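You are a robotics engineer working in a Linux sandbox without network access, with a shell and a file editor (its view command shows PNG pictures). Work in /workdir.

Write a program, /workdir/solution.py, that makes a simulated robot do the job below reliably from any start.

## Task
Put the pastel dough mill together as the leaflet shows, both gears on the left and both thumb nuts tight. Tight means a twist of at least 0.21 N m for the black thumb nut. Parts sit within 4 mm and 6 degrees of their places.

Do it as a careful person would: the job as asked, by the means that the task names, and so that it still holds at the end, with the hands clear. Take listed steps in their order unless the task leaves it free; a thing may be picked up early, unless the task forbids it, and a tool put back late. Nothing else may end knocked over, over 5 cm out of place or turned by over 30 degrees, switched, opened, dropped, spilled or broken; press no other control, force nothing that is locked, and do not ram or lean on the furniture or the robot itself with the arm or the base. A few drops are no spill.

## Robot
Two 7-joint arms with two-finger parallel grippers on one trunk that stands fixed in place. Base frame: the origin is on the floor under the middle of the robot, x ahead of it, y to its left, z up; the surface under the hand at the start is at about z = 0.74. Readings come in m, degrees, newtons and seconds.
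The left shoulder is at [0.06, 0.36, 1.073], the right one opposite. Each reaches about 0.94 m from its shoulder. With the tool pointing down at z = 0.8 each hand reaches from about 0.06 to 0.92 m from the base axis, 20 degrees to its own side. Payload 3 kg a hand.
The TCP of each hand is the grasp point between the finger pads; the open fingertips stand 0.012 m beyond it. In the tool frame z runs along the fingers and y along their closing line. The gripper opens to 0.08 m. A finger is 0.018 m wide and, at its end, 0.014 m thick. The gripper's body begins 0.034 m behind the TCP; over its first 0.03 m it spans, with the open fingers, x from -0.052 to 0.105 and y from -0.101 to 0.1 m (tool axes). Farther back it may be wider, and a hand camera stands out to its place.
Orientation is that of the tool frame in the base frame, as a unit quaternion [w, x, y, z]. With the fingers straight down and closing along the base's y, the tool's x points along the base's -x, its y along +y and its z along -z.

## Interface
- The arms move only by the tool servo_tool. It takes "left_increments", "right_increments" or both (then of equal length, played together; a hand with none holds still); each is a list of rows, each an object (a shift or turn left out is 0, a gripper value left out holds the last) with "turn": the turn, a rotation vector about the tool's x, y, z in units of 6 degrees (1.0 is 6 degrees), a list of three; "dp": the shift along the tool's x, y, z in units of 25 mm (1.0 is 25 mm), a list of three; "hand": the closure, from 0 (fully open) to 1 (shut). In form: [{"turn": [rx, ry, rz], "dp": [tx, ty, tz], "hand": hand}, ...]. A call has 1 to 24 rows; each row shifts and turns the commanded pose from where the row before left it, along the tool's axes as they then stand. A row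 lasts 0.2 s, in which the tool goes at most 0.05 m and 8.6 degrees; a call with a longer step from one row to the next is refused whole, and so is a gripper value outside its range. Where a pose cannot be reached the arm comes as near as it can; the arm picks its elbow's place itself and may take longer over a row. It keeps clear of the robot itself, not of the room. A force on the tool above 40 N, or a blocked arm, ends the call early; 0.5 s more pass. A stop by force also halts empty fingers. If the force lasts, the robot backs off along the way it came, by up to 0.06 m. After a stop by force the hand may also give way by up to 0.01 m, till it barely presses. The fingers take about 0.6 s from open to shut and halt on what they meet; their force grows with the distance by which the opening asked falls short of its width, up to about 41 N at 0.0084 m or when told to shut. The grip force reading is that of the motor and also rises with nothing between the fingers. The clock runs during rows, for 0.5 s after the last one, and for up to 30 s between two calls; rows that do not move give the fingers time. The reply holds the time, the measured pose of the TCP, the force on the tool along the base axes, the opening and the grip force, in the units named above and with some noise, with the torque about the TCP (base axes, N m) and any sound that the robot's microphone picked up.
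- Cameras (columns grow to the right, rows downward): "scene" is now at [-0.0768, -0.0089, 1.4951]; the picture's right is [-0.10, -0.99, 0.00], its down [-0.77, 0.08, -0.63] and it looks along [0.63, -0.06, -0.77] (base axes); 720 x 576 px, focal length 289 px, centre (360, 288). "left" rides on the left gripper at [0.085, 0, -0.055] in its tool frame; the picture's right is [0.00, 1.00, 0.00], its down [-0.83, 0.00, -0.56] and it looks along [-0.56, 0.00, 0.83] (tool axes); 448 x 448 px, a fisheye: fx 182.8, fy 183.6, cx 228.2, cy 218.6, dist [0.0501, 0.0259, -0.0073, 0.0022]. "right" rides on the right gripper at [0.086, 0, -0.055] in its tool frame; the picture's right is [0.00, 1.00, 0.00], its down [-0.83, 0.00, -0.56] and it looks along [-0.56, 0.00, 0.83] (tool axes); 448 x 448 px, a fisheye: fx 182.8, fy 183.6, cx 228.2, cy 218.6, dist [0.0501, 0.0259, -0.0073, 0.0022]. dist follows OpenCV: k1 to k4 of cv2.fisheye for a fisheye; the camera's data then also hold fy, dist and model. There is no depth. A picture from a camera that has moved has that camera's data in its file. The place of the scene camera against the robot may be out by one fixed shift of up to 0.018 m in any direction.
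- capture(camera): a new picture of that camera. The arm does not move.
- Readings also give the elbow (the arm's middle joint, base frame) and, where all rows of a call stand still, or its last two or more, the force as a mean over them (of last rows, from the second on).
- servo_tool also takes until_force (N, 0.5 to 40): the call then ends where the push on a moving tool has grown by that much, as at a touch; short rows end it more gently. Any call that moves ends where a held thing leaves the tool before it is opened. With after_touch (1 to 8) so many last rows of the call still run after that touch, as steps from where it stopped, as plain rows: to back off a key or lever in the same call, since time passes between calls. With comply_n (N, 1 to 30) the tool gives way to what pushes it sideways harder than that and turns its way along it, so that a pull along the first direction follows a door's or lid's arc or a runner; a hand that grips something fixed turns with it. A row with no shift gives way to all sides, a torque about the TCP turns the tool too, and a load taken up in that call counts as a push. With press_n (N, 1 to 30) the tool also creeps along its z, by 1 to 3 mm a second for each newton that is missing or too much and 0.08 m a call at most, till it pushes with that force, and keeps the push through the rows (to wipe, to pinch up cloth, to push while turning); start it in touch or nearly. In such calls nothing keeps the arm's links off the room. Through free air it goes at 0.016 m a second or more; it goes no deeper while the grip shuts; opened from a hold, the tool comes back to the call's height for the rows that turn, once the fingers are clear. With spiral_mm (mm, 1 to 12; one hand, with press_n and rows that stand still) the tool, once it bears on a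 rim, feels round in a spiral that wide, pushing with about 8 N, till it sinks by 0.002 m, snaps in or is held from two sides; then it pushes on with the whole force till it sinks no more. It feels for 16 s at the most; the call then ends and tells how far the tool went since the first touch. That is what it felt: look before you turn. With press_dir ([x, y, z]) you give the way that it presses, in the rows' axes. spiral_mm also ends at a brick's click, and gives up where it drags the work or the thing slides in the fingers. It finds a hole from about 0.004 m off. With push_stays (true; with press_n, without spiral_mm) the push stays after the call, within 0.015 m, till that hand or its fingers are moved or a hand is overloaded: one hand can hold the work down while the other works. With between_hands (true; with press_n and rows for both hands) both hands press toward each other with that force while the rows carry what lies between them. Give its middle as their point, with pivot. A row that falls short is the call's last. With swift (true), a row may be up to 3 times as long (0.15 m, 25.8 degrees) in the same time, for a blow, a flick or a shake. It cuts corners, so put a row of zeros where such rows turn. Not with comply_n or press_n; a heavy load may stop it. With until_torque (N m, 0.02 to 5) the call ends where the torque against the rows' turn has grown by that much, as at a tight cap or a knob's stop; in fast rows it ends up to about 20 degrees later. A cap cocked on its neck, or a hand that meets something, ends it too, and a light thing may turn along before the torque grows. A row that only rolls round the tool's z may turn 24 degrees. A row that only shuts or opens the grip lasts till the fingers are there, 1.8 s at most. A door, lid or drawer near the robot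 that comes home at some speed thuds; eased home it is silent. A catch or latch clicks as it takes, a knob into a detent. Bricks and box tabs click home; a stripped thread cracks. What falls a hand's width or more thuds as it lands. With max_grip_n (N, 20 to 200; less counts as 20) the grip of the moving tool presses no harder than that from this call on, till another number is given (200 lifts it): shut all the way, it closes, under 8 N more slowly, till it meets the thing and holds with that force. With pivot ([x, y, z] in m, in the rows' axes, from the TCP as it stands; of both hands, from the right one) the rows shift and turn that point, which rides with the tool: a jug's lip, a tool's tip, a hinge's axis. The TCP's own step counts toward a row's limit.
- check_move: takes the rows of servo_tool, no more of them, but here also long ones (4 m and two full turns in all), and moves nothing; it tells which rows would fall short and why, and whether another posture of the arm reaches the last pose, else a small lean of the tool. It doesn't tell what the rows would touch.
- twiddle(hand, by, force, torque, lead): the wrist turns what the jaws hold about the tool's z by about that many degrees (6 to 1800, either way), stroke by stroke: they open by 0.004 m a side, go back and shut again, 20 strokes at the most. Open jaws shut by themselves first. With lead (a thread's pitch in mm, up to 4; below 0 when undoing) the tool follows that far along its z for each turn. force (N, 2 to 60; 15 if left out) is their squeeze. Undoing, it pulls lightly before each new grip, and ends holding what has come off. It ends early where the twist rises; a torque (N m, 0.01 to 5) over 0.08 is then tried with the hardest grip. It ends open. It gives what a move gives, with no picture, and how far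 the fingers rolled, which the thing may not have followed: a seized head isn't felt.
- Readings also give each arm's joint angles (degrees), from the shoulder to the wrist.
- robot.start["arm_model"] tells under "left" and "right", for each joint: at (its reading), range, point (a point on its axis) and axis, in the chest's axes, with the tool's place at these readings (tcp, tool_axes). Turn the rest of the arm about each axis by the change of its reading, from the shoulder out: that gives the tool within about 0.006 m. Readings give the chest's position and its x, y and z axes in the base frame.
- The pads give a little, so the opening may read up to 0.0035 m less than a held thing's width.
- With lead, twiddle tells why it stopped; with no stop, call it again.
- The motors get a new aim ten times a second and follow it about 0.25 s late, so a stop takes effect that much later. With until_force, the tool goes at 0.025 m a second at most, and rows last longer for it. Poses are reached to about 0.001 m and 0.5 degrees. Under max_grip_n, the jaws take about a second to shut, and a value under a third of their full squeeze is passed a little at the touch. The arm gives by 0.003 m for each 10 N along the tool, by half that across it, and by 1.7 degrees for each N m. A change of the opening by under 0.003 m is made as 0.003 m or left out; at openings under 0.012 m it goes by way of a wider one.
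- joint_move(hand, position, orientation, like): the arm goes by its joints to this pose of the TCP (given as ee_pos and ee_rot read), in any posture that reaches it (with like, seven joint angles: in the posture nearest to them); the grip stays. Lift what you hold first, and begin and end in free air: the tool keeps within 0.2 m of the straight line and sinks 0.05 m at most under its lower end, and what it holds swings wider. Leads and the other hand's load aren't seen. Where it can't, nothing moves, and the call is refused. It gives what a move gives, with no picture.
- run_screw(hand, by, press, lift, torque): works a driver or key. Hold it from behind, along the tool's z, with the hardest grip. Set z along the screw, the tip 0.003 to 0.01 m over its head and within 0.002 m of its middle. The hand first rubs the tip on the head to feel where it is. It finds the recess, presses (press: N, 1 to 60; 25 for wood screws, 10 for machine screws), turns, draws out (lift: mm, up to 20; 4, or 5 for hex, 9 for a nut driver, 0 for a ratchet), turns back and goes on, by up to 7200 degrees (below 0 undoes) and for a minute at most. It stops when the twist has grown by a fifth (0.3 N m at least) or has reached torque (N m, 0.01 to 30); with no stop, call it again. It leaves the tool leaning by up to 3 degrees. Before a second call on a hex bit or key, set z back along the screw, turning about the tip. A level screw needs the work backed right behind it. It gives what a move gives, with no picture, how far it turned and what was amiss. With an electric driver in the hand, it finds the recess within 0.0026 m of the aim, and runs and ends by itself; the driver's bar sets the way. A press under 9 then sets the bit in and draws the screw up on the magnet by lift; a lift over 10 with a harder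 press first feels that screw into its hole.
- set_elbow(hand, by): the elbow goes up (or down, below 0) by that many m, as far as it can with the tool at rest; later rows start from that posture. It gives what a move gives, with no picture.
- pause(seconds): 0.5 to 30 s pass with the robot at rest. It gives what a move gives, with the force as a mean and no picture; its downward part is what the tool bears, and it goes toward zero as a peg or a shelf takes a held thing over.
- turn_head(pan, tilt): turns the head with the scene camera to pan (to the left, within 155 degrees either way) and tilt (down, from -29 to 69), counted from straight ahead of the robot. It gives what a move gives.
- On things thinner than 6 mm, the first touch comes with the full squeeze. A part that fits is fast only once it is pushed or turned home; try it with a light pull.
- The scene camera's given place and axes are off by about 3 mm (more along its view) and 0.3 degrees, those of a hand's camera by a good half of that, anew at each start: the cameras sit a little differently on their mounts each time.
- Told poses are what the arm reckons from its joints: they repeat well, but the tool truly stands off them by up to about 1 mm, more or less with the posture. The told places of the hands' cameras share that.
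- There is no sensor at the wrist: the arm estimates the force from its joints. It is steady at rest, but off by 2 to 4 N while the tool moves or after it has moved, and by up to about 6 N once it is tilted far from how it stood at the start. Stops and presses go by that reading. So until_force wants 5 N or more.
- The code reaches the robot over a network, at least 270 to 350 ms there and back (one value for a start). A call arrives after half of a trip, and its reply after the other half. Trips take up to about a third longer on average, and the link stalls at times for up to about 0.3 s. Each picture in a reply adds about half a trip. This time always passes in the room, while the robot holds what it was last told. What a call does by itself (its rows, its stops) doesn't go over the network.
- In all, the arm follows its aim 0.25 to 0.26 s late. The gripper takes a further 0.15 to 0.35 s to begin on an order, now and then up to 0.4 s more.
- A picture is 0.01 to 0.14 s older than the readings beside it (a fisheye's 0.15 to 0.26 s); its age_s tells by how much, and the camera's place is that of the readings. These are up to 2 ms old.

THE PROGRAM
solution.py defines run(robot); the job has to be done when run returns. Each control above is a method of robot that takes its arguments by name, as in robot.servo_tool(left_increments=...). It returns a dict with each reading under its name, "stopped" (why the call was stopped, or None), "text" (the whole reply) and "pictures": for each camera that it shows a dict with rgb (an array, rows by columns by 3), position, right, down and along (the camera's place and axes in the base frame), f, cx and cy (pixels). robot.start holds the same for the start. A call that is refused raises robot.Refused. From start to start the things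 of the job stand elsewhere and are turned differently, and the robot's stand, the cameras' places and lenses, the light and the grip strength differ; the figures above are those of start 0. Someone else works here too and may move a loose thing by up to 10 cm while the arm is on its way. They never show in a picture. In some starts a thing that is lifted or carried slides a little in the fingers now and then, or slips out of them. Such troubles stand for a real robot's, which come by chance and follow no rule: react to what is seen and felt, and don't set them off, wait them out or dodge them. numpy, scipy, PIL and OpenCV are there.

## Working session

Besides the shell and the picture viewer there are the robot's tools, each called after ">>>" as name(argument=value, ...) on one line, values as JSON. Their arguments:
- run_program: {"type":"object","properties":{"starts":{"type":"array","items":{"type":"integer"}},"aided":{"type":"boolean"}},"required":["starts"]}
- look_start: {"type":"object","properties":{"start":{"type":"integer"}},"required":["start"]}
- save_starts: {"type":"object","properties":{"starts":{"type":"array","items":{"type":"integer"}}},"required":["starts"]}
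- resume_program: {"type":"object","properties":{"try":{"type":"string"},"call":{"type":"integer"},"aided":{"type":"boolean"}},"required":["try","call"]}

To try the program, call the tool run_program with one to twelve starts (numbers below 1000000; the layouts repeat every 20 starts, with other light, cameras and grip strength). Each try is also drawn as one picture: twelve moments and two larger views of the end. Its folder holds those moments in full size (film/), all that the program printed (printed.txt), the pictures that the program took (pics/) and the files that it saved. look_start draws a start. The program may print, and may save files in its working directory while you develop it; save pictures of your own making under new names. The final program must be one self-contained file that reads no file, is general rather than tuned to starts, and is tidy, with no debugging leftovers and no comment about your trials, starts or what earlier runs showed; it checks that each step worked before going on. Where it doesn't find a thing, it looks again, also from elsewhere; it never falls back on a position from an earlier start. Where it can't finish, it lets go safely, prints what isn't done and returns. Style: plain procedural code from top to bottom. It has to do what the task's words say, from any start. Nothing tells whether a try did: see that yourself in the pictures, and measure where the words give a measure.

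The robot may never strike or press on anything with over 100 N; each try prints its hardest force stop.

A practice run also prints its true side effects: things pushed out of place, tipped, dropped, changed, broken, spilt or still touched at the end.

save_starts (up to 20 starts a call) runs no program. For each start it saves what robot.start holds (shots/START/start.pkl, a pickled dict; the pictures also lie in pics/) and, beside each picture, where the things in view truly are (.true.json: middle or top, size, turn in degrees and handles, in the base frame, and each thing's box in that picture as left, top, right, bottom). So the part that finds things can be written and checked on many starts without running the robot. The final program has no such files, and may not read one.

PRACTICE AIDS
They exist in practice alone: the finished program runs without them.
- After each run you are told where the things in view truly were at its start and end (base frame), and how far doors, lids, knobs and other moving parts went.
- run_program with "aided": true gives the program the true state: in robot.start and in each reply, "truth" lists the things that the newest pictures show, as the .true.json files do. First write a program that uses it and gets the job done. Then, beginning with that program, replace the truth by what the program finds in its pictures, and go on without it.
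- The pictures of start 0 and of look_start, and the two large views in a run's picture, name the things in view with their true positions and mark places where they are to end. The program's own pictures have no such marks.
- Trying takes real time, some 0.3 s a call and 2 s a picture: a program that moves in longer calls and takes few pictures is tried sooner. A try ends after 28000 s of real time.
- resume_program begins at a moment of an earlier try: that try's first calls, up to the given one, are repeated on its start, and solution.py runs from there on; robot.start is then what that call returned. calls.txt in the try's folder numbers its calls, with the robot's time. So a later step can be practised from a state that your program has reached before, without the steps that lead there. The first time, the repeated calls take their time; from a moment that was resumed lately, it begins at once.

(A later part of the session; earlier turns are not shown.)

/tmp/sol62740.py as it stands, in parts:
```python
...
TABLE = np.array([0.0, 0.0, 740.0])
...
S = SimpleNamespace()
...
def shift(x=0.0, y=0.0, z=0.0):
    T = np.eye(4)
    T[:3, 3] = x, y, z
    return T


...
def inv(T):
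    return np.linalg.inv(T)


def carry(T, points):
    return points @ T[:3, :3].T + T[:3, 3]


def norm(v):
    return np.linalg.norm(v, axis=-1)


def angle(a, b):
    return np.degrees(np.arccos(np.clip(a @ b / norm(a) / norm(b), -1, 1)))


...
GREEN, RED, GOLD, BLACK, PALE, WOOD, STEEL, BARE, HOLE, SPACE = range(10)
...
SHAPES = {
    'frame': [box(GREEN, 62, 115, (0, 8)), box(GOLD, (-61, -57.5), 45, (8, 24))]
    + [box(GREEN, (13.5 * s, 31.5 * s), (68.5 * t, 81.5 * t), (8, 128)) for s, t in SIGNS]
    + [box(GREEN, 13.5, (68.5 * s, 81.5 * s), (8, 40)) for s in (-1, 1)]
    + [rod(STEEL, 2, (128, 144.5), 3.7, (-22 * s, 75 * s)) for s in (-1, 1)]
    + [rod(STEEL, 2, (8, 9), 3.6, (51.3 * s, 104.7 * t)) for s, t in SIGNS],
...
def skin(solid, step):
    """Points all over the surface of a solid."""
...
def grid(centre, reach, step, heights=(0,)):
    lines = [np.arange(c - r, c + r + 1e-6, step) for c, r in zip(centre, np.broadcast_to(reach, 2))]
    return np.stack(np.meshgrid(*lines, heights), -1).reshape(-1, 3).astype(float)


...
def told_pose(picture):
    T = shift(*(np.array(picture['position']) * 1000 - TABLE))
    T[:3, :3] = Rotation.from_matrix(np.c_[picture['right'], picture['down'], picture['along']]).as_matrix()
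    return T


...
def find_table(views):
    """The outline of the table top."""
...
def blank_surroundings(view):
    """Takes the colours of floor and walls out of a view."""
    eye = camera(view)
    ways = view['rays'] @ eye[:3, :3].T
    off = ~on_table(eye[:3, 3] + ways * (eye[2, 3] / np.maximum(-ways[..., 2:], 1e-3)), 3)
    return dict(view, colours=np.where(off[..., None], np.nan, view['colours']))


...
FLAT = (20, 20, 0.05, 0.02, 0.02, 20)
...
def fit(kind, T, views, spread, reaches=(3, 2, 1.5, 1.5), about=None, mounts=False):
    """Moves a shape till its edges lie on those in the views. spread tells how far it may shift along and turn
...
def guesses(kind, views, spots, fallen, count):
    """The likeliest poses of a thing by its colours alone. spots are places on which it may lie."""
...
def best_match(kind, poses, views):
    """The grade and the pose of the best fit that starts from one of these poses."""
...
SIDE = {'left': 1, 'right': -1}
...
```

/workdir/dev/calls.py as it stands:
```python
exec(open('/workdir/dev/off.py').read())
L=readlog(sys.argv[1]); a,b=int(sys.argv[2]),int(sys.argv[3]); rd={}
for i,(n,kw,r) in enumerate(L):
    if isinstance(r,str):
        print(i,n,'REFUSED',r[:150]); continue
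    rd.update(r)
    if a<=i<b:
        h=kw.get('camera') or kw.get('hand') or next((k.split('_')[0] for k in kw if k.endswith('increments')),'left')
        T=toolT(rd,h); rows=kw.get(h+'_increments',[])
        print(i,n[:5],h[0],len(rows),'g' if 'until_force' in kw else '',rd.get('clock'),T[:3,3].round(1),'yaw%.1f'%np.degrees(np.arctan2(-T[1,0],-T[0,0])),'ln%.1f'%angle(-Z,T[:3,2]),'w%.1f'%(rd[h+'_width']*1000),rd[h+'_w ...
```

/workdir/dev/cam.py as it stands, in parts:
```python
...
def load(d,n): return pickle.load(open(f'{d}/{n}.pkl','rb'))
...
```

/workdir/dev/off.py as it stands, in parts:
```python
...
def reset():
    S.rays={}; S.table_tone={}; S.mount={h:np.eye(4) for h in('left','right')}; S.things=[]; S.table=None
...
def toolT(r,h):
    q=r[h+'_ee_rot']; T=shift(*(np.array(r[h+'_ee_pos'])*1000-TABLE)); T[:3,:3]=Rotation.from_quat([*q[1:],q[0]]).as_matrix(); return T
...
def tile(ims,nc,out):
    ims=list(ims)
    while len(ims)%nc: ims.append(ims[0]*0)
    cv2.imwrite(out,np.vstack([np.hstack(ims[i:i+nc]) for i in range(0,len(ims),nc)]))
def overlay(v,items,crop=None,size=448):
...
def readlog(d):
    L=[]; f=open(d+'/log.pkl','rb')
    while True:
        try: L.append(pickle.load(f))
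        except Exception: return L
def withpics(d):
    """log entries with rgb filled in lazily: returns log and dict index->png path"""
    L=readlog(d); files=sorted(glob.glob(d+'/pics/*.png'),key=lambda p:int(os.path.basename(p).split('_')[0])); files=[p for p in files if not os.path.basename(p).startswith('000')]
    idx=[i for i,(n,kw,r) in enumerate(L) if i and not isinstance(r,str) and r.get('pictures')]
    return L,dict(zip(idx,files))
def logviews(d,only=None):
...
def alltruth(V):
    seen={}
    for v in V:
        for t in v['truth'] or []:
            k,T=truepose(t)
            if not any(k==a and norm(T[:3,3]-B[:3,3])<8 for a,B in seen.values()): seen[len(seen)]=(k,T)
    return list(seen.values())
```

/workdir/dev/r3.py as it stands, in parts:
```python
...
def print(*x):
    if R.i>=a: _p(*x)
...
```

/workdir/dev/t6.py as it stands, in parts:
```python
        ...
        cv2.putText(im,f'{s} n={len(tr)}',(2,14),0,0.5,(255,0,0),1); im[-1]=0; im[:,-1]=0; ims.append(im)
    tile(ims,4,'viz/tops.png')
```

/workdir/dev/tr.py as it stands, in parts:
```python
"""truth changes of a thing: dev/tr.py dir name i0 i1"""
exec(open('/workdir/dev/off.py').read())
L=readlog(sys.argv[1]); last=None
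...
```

```bash
cd /workdir && python3 dev/calls.py runs/012_start34 262 292; python3 dev/r3.py runs/012_start34 500 600 268 271 274 277 2>&1 | tail; grep -n "40\|force" runs/012_start34/calls.txt | head
```

```text
262 captu l 0  531.8 [618.1 376.7 165.8] yaw47.5 ln24.0 w21.2 [-0.1, 0.6, 0.4]  
263 servo l 1  533.7 [618.1 376.7 165.8] yaw47.5 ln24.0 w30.2 [-0.3, 0.6, 0.4]  
264 servo l 7  536.0 [564.3 318.1 121.2] yaw47.5 ln24.2 w30.2 [0.6, -1.2, 0.3]  
265 captu l 0  536.0 [564.3 318.1 121.2] yaw47.5 ln24.2 w30.2 [0.6, -1.2, 0.3]  
266 servo l 7 g 538.9 [562.4 317.7  86.3] yaw46.7 ln23.6 w30.2 [-0.1, -1.5, 1.0]  
267 servo l 8 g 541.3 [562.9 318.5  47.6] yaw46.3 ln24.3 w30.2 [0.2, -2.1, 1.4]  
268 servo l 2 g 542.5 [562.3 317.8  40.6] yaw46.5 ln24.0 w30.2 [-0.3, -0.5, -0.3]  
269 servo l 3 g 544.0 [562.6 318.4  35.9] yaw46.2 ln24.1 w30.2 [1.0, 0.0, 0.2]  
270 servo l 1  545.2 [562.8 318.4  37.2] yaw46.2 ln24.2 w12.9 [0.0, -1.8, 0.4] ft hand): the force on the tool passed its limit at 40  
271 captu l 0  545.2 [562.8 318.4  37.2] yaw46.2 ln24.2 w12.9 [0.0, -1.8, 0.4]  
272 servo l 24  551.6 [484.8 -85.3 185.8] yaw2.8 ln23.6 w19.5 [-1.1, 0.6, 1.2]  
273 servo l 6  553.6 [ 458.5 -123.7  197.6] yaw-1.5 ln24.0 w19.5 [-0.1, -1.5, 0.3]  
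274 captu l 0  553.6 [ 458.5 -123.7  197.6] yaw-1.5 ln24.0 w19.5 [-0.1, -1.5, 0.3]  
275 servo l 11 g 557.5 [ 447.7 -123.3  197.9] yaw-2.8 ln45.0 w19.5 [-0.9, -1.0, 0.7]  
276 servo l 4 g 559.1 [ 446.8 -123.4  179.9] yaw-3.0 ln44.6 w19.5 [-1.9, -1.3, -0.4]  
277 captu l 0  559.1 [ 446.8 -123.4  179.9] yaw-3.0 ln44.6 w19.5 [-1.9, -1.3, -0.4]  
278 servo l 1 g 560.9 [ 447.1 -124.1  175.9] yaw-3.0 ln44.6 w19.5 [-1.6, -0.7, 0.4]  
279 servo l 1 g 562.0 [ 446.6 -124.2  172.9] yaw-2.4 ln45.0 w19.5 [-0.7, -1.4, 0.6]  
280 servo l 9 g 564.6 [ 447.5 -123.8  164.5] yaw-3.0 ln44.6 w19.5 [-1.0, -1.7, 0.8]  
281 servo l 3 g 566.1 [ 446.8 -123.6  149.4] yaw-2.9 ln44.6 w19.5 [0.1, -1.5, 0.7]  
282 servo l 4 g 567.7 [ 447.1 -124.8  142. ] yaw-2.9 ln45.0 w19.5 [0.0, -0.1, 0.3]  
283 servo l 1  568.7 [ 447.1 -124.7  142.1] yaw-2.9 ln45.0 w19.5 [0.1, 0.0, 0.3]  
284 servo l 14  572.4 [ 446.8 -124.   175.8] yaw47.6 ln0.0 w19.5 [-1.8, 0.6, 1.6]  
285 captu l 0  572.4 [ 446.8 -124.   175.8] yaw47.6 ln0.0 w19.5 [-1.8, 0.6, 1.6]  
286 servo l 17  577.1 [ 446.9 -125.1  175. ] yaw-52.6 ln0.2 w19.5 [-1.4, -1.1, 1.4]  
287 captu l 0  577.1 [ 446.9 -125.1  175. ] yaw-52.6 ln0.2 w19.5 [-1.4, -1.1, 1.4]  
288 servo l 1  579.2 [ 446.9 -125.1  175. ] yaw-52.5 ln0.2 w27.6 [-1.2, -1.1, 1.3]  
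289 servo l 2  580.4 [ 447.  -125.   200.4] yaw-52.6 ln0.2 w27.6 [-2.3, -1.1, 0.0]  
290 servo l 24  586.2 [397.4 620.  349.1] yaw0.3 ln0.4 w27.6 [-0.1, -1.7, 1.2]  
291 servo l 3  587.6 [397.6 620.  349.2] yaw0.3 ln0.3 w27.6 [-0.2, -1.0, 0.7]  
254   stop left miss [-0.3  0.3  4.1] [-1.5, -0.5, 1.1] at [  0.6  74.9 140.7]
260 plan top bearing left cost 5.0 lean 24 grasp [ 0.  0. 36.] direct [564.  318.   -0.3] yaw 47.7 up [ 0. -0.  1.]
274 slide top bearing [-0.1  0.   8.  -0.4 20.3 -0.7]
287 lose top bearing [ 457.4 -124.1  104.2] yaw 0.1 up [0. 0. 1.]
577 s: the top bearing is not in its seat
end
17:17 40.8 s servo_tool
40:40 115.0 s servo_tool
53:53 140.4 s servo_tool
108:108 240.7 s servo_tool
140:140 309.3 s servo_tool
190:190 403.8 s servo_tool
191:191 405.0 s servo_tool
192:192 405.4 s capture
193:193 406.8 s servo_tool
194:194 408.6 s servo_tool
```

View /workdir/viz/a.png

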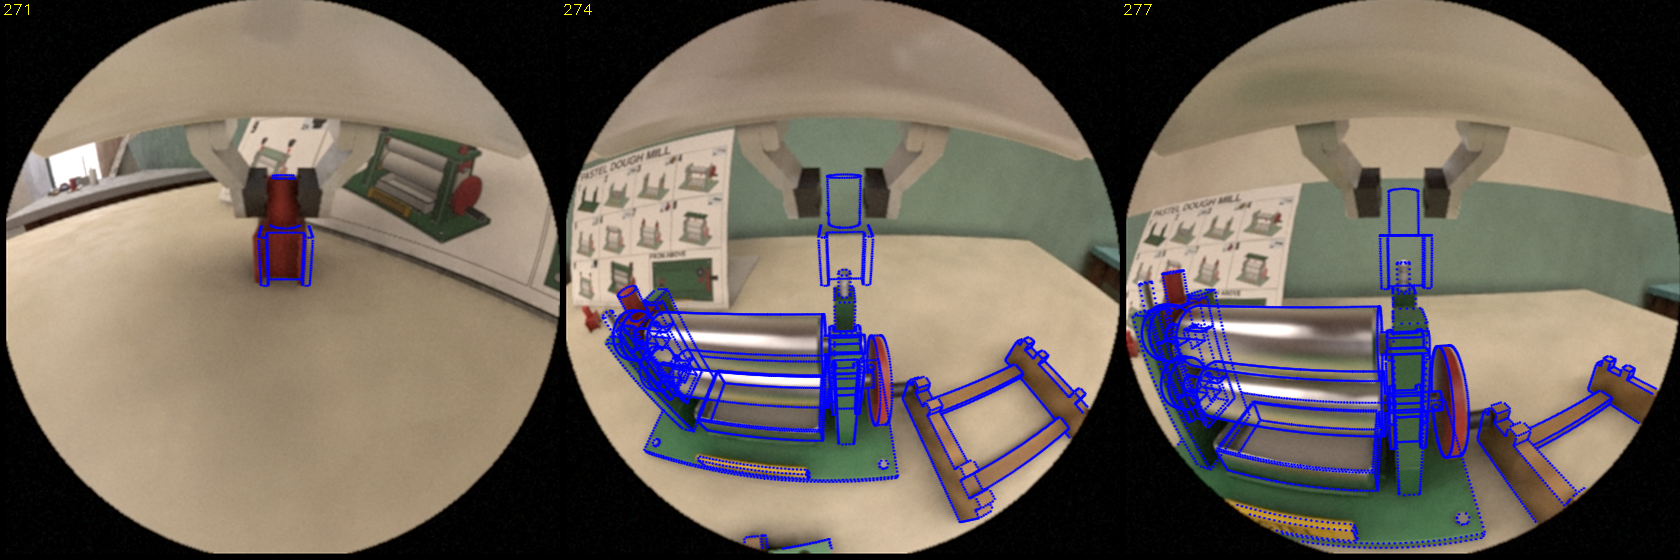

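```bash
cd /workdir && cat > dev/lay.py <<'E'
"""builds layouts.pkl: layout -> (frame pose, things)"""
exec(open('/workdir/dev/off.py').read())
lay=pickle.load(open('dev/layouts.pkl','rb')) if os.path.exists('dev/layouts.pkl') else {}
for d in sys.argv[1:]:
    s=int(d.split('start')[1])%20
    reset(); L,P=withpics(d); V=logviews(d,only=set(sorted(P)[:12]))
    S.table=find_table(V[:6]); B=[blank_surroundings(v) for v in V[:6]]
    G=[shift(508,50)] if s==5 else guesses('frame',B,grid((550, 0), 220, 5),False,3)
    m,F=best_match('frame',G,B); F=fit('frame',F,V,FLAT,(4,3,2,2,1.5),mounts=True)
    lay[s]=(F,alltruth(V[:6]),S.table); print(s,round(m,2),F[:2,3].round(1),len(lay[s][1]),flush=True)
pickle.dump(lay,open('dev/layouts.pkl','wb'))
E
cat > dev/t8.py <<'E'
exec(open('/workdir/dev/off.py').read())
pal={GREEN:(0,160,0),RED:(0,0,255),GOLD:(0,200,255),BLACK:(0,0,0),PALE:(255,255,255),WOOD:(40,100,160),STEEL:(200,120,120),HOLE:(128,128,128),SPACE:(190,190,190)}
ims=[]; lay=pickle.load(open('dev/layouts.pkl','rb'))
for s in map(int,sys.argv[1:]):
    F,tr,tab=lay[s%20]
    im=np.full((400,600,3),150,np.uint8); P=[]
    for k,T in tr+[('frame',F)]:
        if k not in SHAPES: continue
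        for so in SHAPES[k]:
            for p in carry(T,skin(so,1.5 if k!='leaflet' else 6)): P.append((p[2] if so[0]!=SPACE else -1,p[0],p[1],so[0]))
    for z,x,y,c in sorted(P):
        r,cc=int(500-x/2),int(300-y/2)
        if 0<=r<400 and 0<=cc<600: im[r,cc]=np.array(pal[c])*(0.6 if z>100 else 1)
    cv2.polylines(im,[np.c_[300-tab[:,1]/2,500-tab[:,0]/2].astype(np.int32)],True,(0,0,0))
    cv2.putText(im,f'{s}',(2,14),0,0.5,(255,0,0),1); im[-1]=0; im[:,-1]=0; ims.append(im)
tile(ims,3,'viz/tops.png')
E
python3 dev/lay.py runs/010_start2? runs/010_start3[01] runs/012_start3[2-7] && python3 dev/t8.py 33 36 37 34 35 32; python3 dev/r3.py runs/012_start33 330 480 | tail -20
```

```text
0 0.68 [557.6 -49. ] 15
1 0.77 [608. -51.] 15
2 0.71 [508.6   0.8] 15
3 0.71 [509.  -0.] 15
4 0.76 [507.1   0.2] 15
5 0.7 [508.6  50.7] 15
6 0.69 [657.2  49.9] 15
7 0.77 [558.   49.6] 15
8 0.78 [607.5  49.3] 15
9 0.73 [558.  -1.] 15
10 0.72 [456.7 -49.7] 15
11 0.74 [608.4  -1. ] 15
12 0.7 [458.5 -50.6] 15
13 0.75 [ 557.8 -100.2] 15
14 0.72 [458.  -49.4] 15
15 0.77 [558.6 -51.6] 15
16 0.71 [458.   48.6] 15
17 0.76 [606.7  99.2] 15
159 plan bottom bearing right cost 1.5 lean 0 grasp [-0. -0. 15.] move [680.3 -99.4   0. ] yaw -29.8 up [0. 0. 1.]
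164   match spacer block 0.50 [529.1 107.2  -0.1] yaw 67.8 up [ 0. -0.  1.]
361 s: the bottom bearing slipped out of the fingers
180 lose bottom bearing [ 716.1 -117.8   18.1] yaw -23.9 up [-1.  0.  0.]
380 s: no bottom bearing can be got hold of
188 lose bottom bearing [ 715.8 -117.7   18. ] yaw -0.8 up [-1.  0.  0.]
396 s: no bottom bearing can be got hold of
196 lose bottom bearing [ 715.9 -117.6   18. ] yaw -123.3 up [-1. -0. -0.]
413 s: no bottom bearing can be got hold of
204 lose bottom bearing [ 716.2 -117.6   17.9] yaw -76.3 up [-1. -0.  0.]
430 s: no bottom bearing can be got hold of
212 lose bottom bearing [ 715.8 -117.7   18.1] yaw -124.3 up [-1. -0. -0.]
446 s: no bottom bearing can be got hold of
220 lose bottom bearing [ 715.9 -117.6   18. ] yaw 49.2 up [-1.  0.  0.]
463 s: no bottom bearing can be got hold of
228 lose bottom bearing [ 735.  -128.4   17.9] yaw -107.6 up [-1.  0. -0.]
480 s: no bottom bearing can be got hold of
end
```

View /workdir/viz/tops.png

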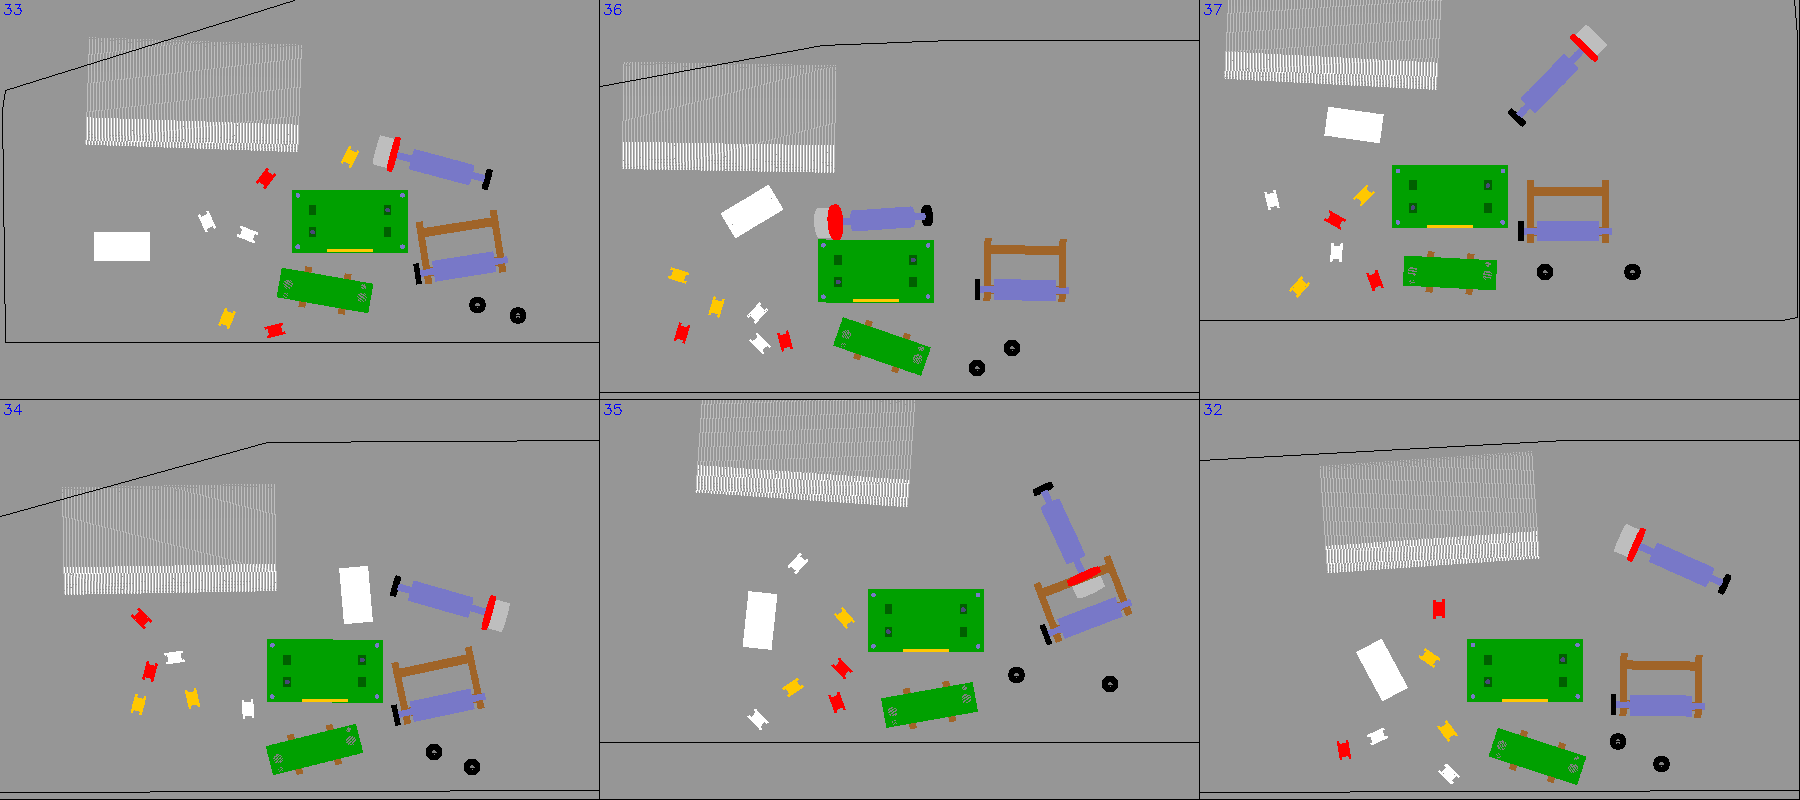

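```bash
cd /workdir && cat > dev/sl.py <<'E'
"""true pose of held things in the tool frame, per hold"""
exec(open('/workdir/dev/off.py').read())
for d in sys.argv[1:]:
    L=readlog(d); rd={}; first={}; holds=0; lines=[]
    for i,(n,kw,r) in enumerate(L):
        if isinstance(r,str): continue
        rd.update(r)
        if n=='servo_tool':
            h=next(k.split('_')[0] for k in kw if k.endswith('increments')); rows=kw[h+'_increments']
            if 'hand' in rows[0]:
                first.pop(h,None)
                if rows[0]['hand']==1: first[h]=None; holds+=1; t0=rd['clock']
            if 'left the tool' in (r.get('stopped') or ''): lines.append(f"   {i} SLIP after {rd['clock']-t0:.1f}s at {toolT(rd,h)[:3,3].round()}"); first.pop(h,None)
            if r.get('stopped') and 'changed' in r['stopped']: first.pop(h,None)
        if n=='capture' and kw['camera'] in first and r.get('truth'):
            h=kw['camera']; T=toolT(rd,h)
            t=min(r['truth'],key=lambda t:norm(np.array(t['centre'])*1000-TABLE-T[:3,3]))
            c=carry(inv(T),np.array(t['centre'])*1000-TABLE)
            if first[h] is None: first[h]=(t['name'],c,t['tilt'])
            elif t['name']==first[h][0] and (norm(c-first[h][1])>2.2 or abs(t['tilt']-first[h][2])>2 and 'wheel' not in t['name']):
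                lines.append(f"   {i} {t['name']} moved {(c-first[h][1]).round(1)} tilt {first[h][2]}->{t['tilt']} lean {angle(-Z,T[:3,2]):.0f}")
    print(d[-6:],holds,'holds',*lines,sep='\n' if lines else ' ')
E
python3 dev/sl.py runs/011* runs/012* | grep -v '^[0-9]*$\|^holds'
```

```text
tart22
   404 top bearing moved [-0.1  0.   0. ] tilt 0->7 lean 8
   433 top bearing moved [-0.8  0.1  0.4] tilt 0->4 lean 4
tart24
   238 top bearing moved [0.5 1.2 1.1] tilt 0->11 lean 11
   296 top bearing moved [-0.4 -0.4  0.6] tilt 0->3 lean 4
tart20
   131 SLIP after 2.9s at [ 664. -112.  151.]
tart21 15 holds
tart23 16 holds
tart25
   134 SLIP after 111.4s at [559. 295.  65.]
   514 SLIP after 2.7s at [560. 267. 119.]
   648 SLIP after 3.1s at [558. 253. 141.]
   669 SLIP after 2.9s at [556. 262. 119.]
tart26 12 holds
tart27
   144 hand wheel roller moved [0.1 0.3 2.3] tilt 0->0 lean 0
   147 hand wheel roller moved [-0.7 -0.   2.7] tilt 0->0 lean 1
   171 SLIP after 2.2s at [626. 209. 105.]
   309 top bearing moved [-2.2  0.8  0.7] tilt 0->0 lean 0
tart32 4 holds
tart33
   172 SLIP after 4.2s at [680. -99. 110.]
tart34
   161 spacer block moved [-1.7 -1.8  0.4] tilt 0->0 lean 8
tart35
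   73 bottom bearing moved [-0.3 -0.4  0.3] tilt 0->5 lean 21
tart36 0 holds
tart37 0 holds
```

```bash
cd /workdir && cat > dev/sl2.py <<'E'
exec(open('/workdir/dev/off.py').read())
for d in sys.argv[1:]:
    L=readlog(d); rd={}; cur={}; out=[]
    c2t={h:inv(told_pose(L[0][2]['pictures'][h]))@toolT(L[0][2],h) for h in SIDE}
    for i,(n,kw,r) in enumerate(L):
        if isinstance(r,str): continue
        rd.update(r)
        if n=='servo_tool':
            h=next(k.split('_')[0] for k in kw if k.endswith('increments')); rows=kw[h+'_increments']
            if 'hand' in rows[0]:
                cur.pop(h,None)
                if rows[0]['hand']==1: cur[h]=[]; out.append(cur[h])
            if r.get('stopped'): cur.pop(h,None)
        if n=='capture' and kw['camera'] in cur and r.get('truth'):
            h=kw['camera']; T=told_pose(r['pictures'][h])@c2t[h]
            t=min(r['truth'],key=lambda t:norm(np.array(t['centre'])*1000-TABLE-T[:3,3]))
            cur[h].append((i,t['name'],carry(inv(T),np.array(t['centre'])*1000-TABLE),t['tilt'],rd[h+'_finger_force']))
    print(d[-2:],' | '.join(f"{o[0][1][:5]} "+' '.join('%.1f,%.1f'%tuple((x[2]-o[0][2])[[0,2]]) for x in o[1:3]) for o in out if len(o)>1))
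E
python3 dev/sl2.py runs/011* runs/012_start{20,25,26,27,33,34,35}
```

```text
22 flour -1.2,-0.2 -1.0,0.7 | botto -0.3,0.5 -0.5,0.1 | botto -0.2,0.1 0.2,-0.1 | hand  0.4,-0.1 -0.2,0.1 | space 0.6,0.4 0.1,-0.1 | space 0.0,-0.2 -0.8,0.1 | plain 0.2,-0.2 0.7,0.6 | top b -0.5,0.4 -0.1,0.6 | top b -0.3,0.2 -0.4,0.2 | top b -2.2,0.0 -2.2,0.7 | top p -0.0,0.1 0.5,0.2 | black -0.7,0.4 -1.1,0.2 | black 1.0,0.8 1.0,-0.3
24 flour -0.7,-0.1 -0.9,-0.6 | botto -0.9,-0.1 -1.1,-0.1 | botto 0.4,0.0 -0.2,-0.1 | hand  -0.5,0.5 -0.6,0.2 | space 0.6,0.5 0.1,0.4 | space -0.6,-0.5 -0.0,-0.2 | plain 0.0,-0.3 0.0,-0.4 | top b -1.4,0.3 -1.5,0.5 | top b -0.6,0.7 -1.1,0.6 | top p 0.9,0.1 0.7,-0.3 | black 2.8,0.1 | black 0.1,1.1 0.2,0.8 | black 0.1,0.2 -0.1,0.6
20 flour -0.1,-0.1 0.0,0.1 | botto 0.6,0.2 0.4,-0.1 | botto 0.3,0.4 0.7,0.4
25 flour -0.2,-0.5 0.1,-0.5 | flour -0.8,0.2 -0.3,0.5 | flour 0.2,-0.1 0.1,0.1 | flour 0.2,0.4 -0.1,-0.3 | flour 0.1,0.5 -0.1,-0.2 | flour 0.1,-0.2 0.0,-0.5 | flour 0.1,0.0
26 flour -0.2,-0.2 -0.1,0.7 | botto 0.4,-0.5 0.5,0.3 | botto 0.4,-0.0 0.7,-0.1 | hand  -1.0,-0.0 -0.6,0.6 | space -0.6,-0.5 -0.6,-0.0 | space 0.4,-0.3 0.4,0.3 | plain -1.3,0.2 -2.0,0.2 | top b -0.6,0.4 -0.3,0.8 | top b -0.2,0.6 -0.0,-0.1 | top p 0.7,0.5 0.6,-0.3 | black 1.1,0.5 0.2,0.3 | black -2.6,0.4 -2.8,0.4
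27 flour 0.2,-0.1 -0.1,0.1 | botto 0.7,-0.4 0.4,-0.4 | botto 0.2,0.2 -0.5,0.0 | hand  -0.0,2.6 -0.7,2.8 | space 0.3,0.4 -0.5,0.3 | space -0.0,-0.1 -0.1,0.3 | plain -0.3,-0.4 -0.3,0.1 | top b 1.0,0.9 1.1,0.3 | top b 0.7,0.6 0.1,0.4 | top p -0.3,1.5 0.5,1.5 | black -0.2,0.5 -0.6,0.1 | black 0.4,-0.1 0.3,0.6
33 flour -0.2,0.3 0.3,0.1 | botto -1.5,-0.1 -1.7,0.4
34 flour 1.0,-0.2 1.2,0.5 | botto -0.8,0.5 -1.1,0.1 | botto -0.8,-0.5 -0.3,-0.3 | hand  -0.1,0.0 -0.3,-0.1 | space -1.0,0.3 -0.7,0.1 | space 0.4,0.7 0.2,0.4 | plain 0.5,0.6 0.2,0.2 | top b -0.2,0.3 -0.1,0.7 | top b 0.4,0.2 0.4,0.4 | top p 0.4,0.4 -0.6,-0.1 | black 0.0,0.6 0.2,0.6 | black 0.1,1.3 0.2,1.2
35 flour 0.5,0.7 -0.1,0.1 | botto -0.4,-0.0 -0.3,0.0 | botto 0.4,0.3 1.2,-0.3 | botto -0.0,-0.4 -0.5,-0.0 | hand  -1.3,-0.4 -2.1,0.1 | space -0.8,0.2 -0.2,0.1 | space 1.0,-0.3 0.9,0.2 | plain -0.3,0.3 0.0,-0.4 | top b 0.6,0.8 0.9,-0.0 | top b 0.2,0.9 0.4,0.8 | top p 0.6,-0.5 -0.4,-0.1 | black -1.1,0.1 -1.1,-0.4 | black -1.4,0.8 -2.2,0.0
```

```bash
cd /workdir && python3 - <<'E'
exec(open('/workdir/dev/off.py').read())
for d in sorted(glob.glob('runs/010_*'))+sorted(glob.glob('runs/012_start3[2-7]')):
    L=readlog(d)
    for n,k,r in L:
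        t=[t for t in (r.get('truth') or []) if 'wheel' in t['name']] if not isinstance(r,str) else []
        if t: print(d[-2:],t[0]['centre'],t[0]['yaw'],t[0]['tilt'],end=' | '); break
E
ls shots; python3 - <<'E'
exec(open('/workdir/dev/off.py').read())
ims=[]
for d,ks in(('runs/012_start36',(7,10)),('runs/012_start35',(3,))):
    reset(); L,P=withpics(d); V=logviews(d,only=set(sorted(P)[:12])); T=[T for k,T in alltruth(V[:6]) if 'wheel' in k][0]
    ims+=[overlay(V[k],[],crop=(T[:3,3],170),size=500) for k in ks]
tile(ims,3,'viz/a.png')
E
```

```text
20 [0.667, -0.099, 0.769] 97.0 4 | 21 [0.747, -0.181, 0.769] 59.0 4 | 22 [0.679, -0.29, 0.773] 173.0 7 | 23 [0.609, -0.281, 0.777] 58.0 1 | 24 [0.677, -0.085, 0.769] 25.0 4 | 25 [0.626, -0.039, 0.769] 41.0 4 | 26 [0.682, -0.239, 0.78] -55.0 0 | 27 [0.646, -0.269, 0.78] -106.0 0 | 28 [0.712, -0.195, 0.78] -83.0 0 | 29 [0.776, -0.096, 0.769] -124.0 4 | 30 [0.619, -0.144, 0.769] 77.0 4 | 31 [0.778, -0.106, 0.769] -173.0 4 | 32 [0.677, -0.348, 0.769] 66.0 4 | 33 [0.67, -0.267, 0.769] 75.0 4 | 34 [0.597, -0.298, 0.769] -106.0 4 | 35 [0.722, -0.333, 0.773] -155.0 7 | 36 [0.561, 0.051, 0.769] 94.0 19 | 37 [0.845, -0.111, 0.769] -44.0 4 | 0
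1
10
11
12
13
14
15
16
17
18
19
2
3
4
5
6
7
8
9
```

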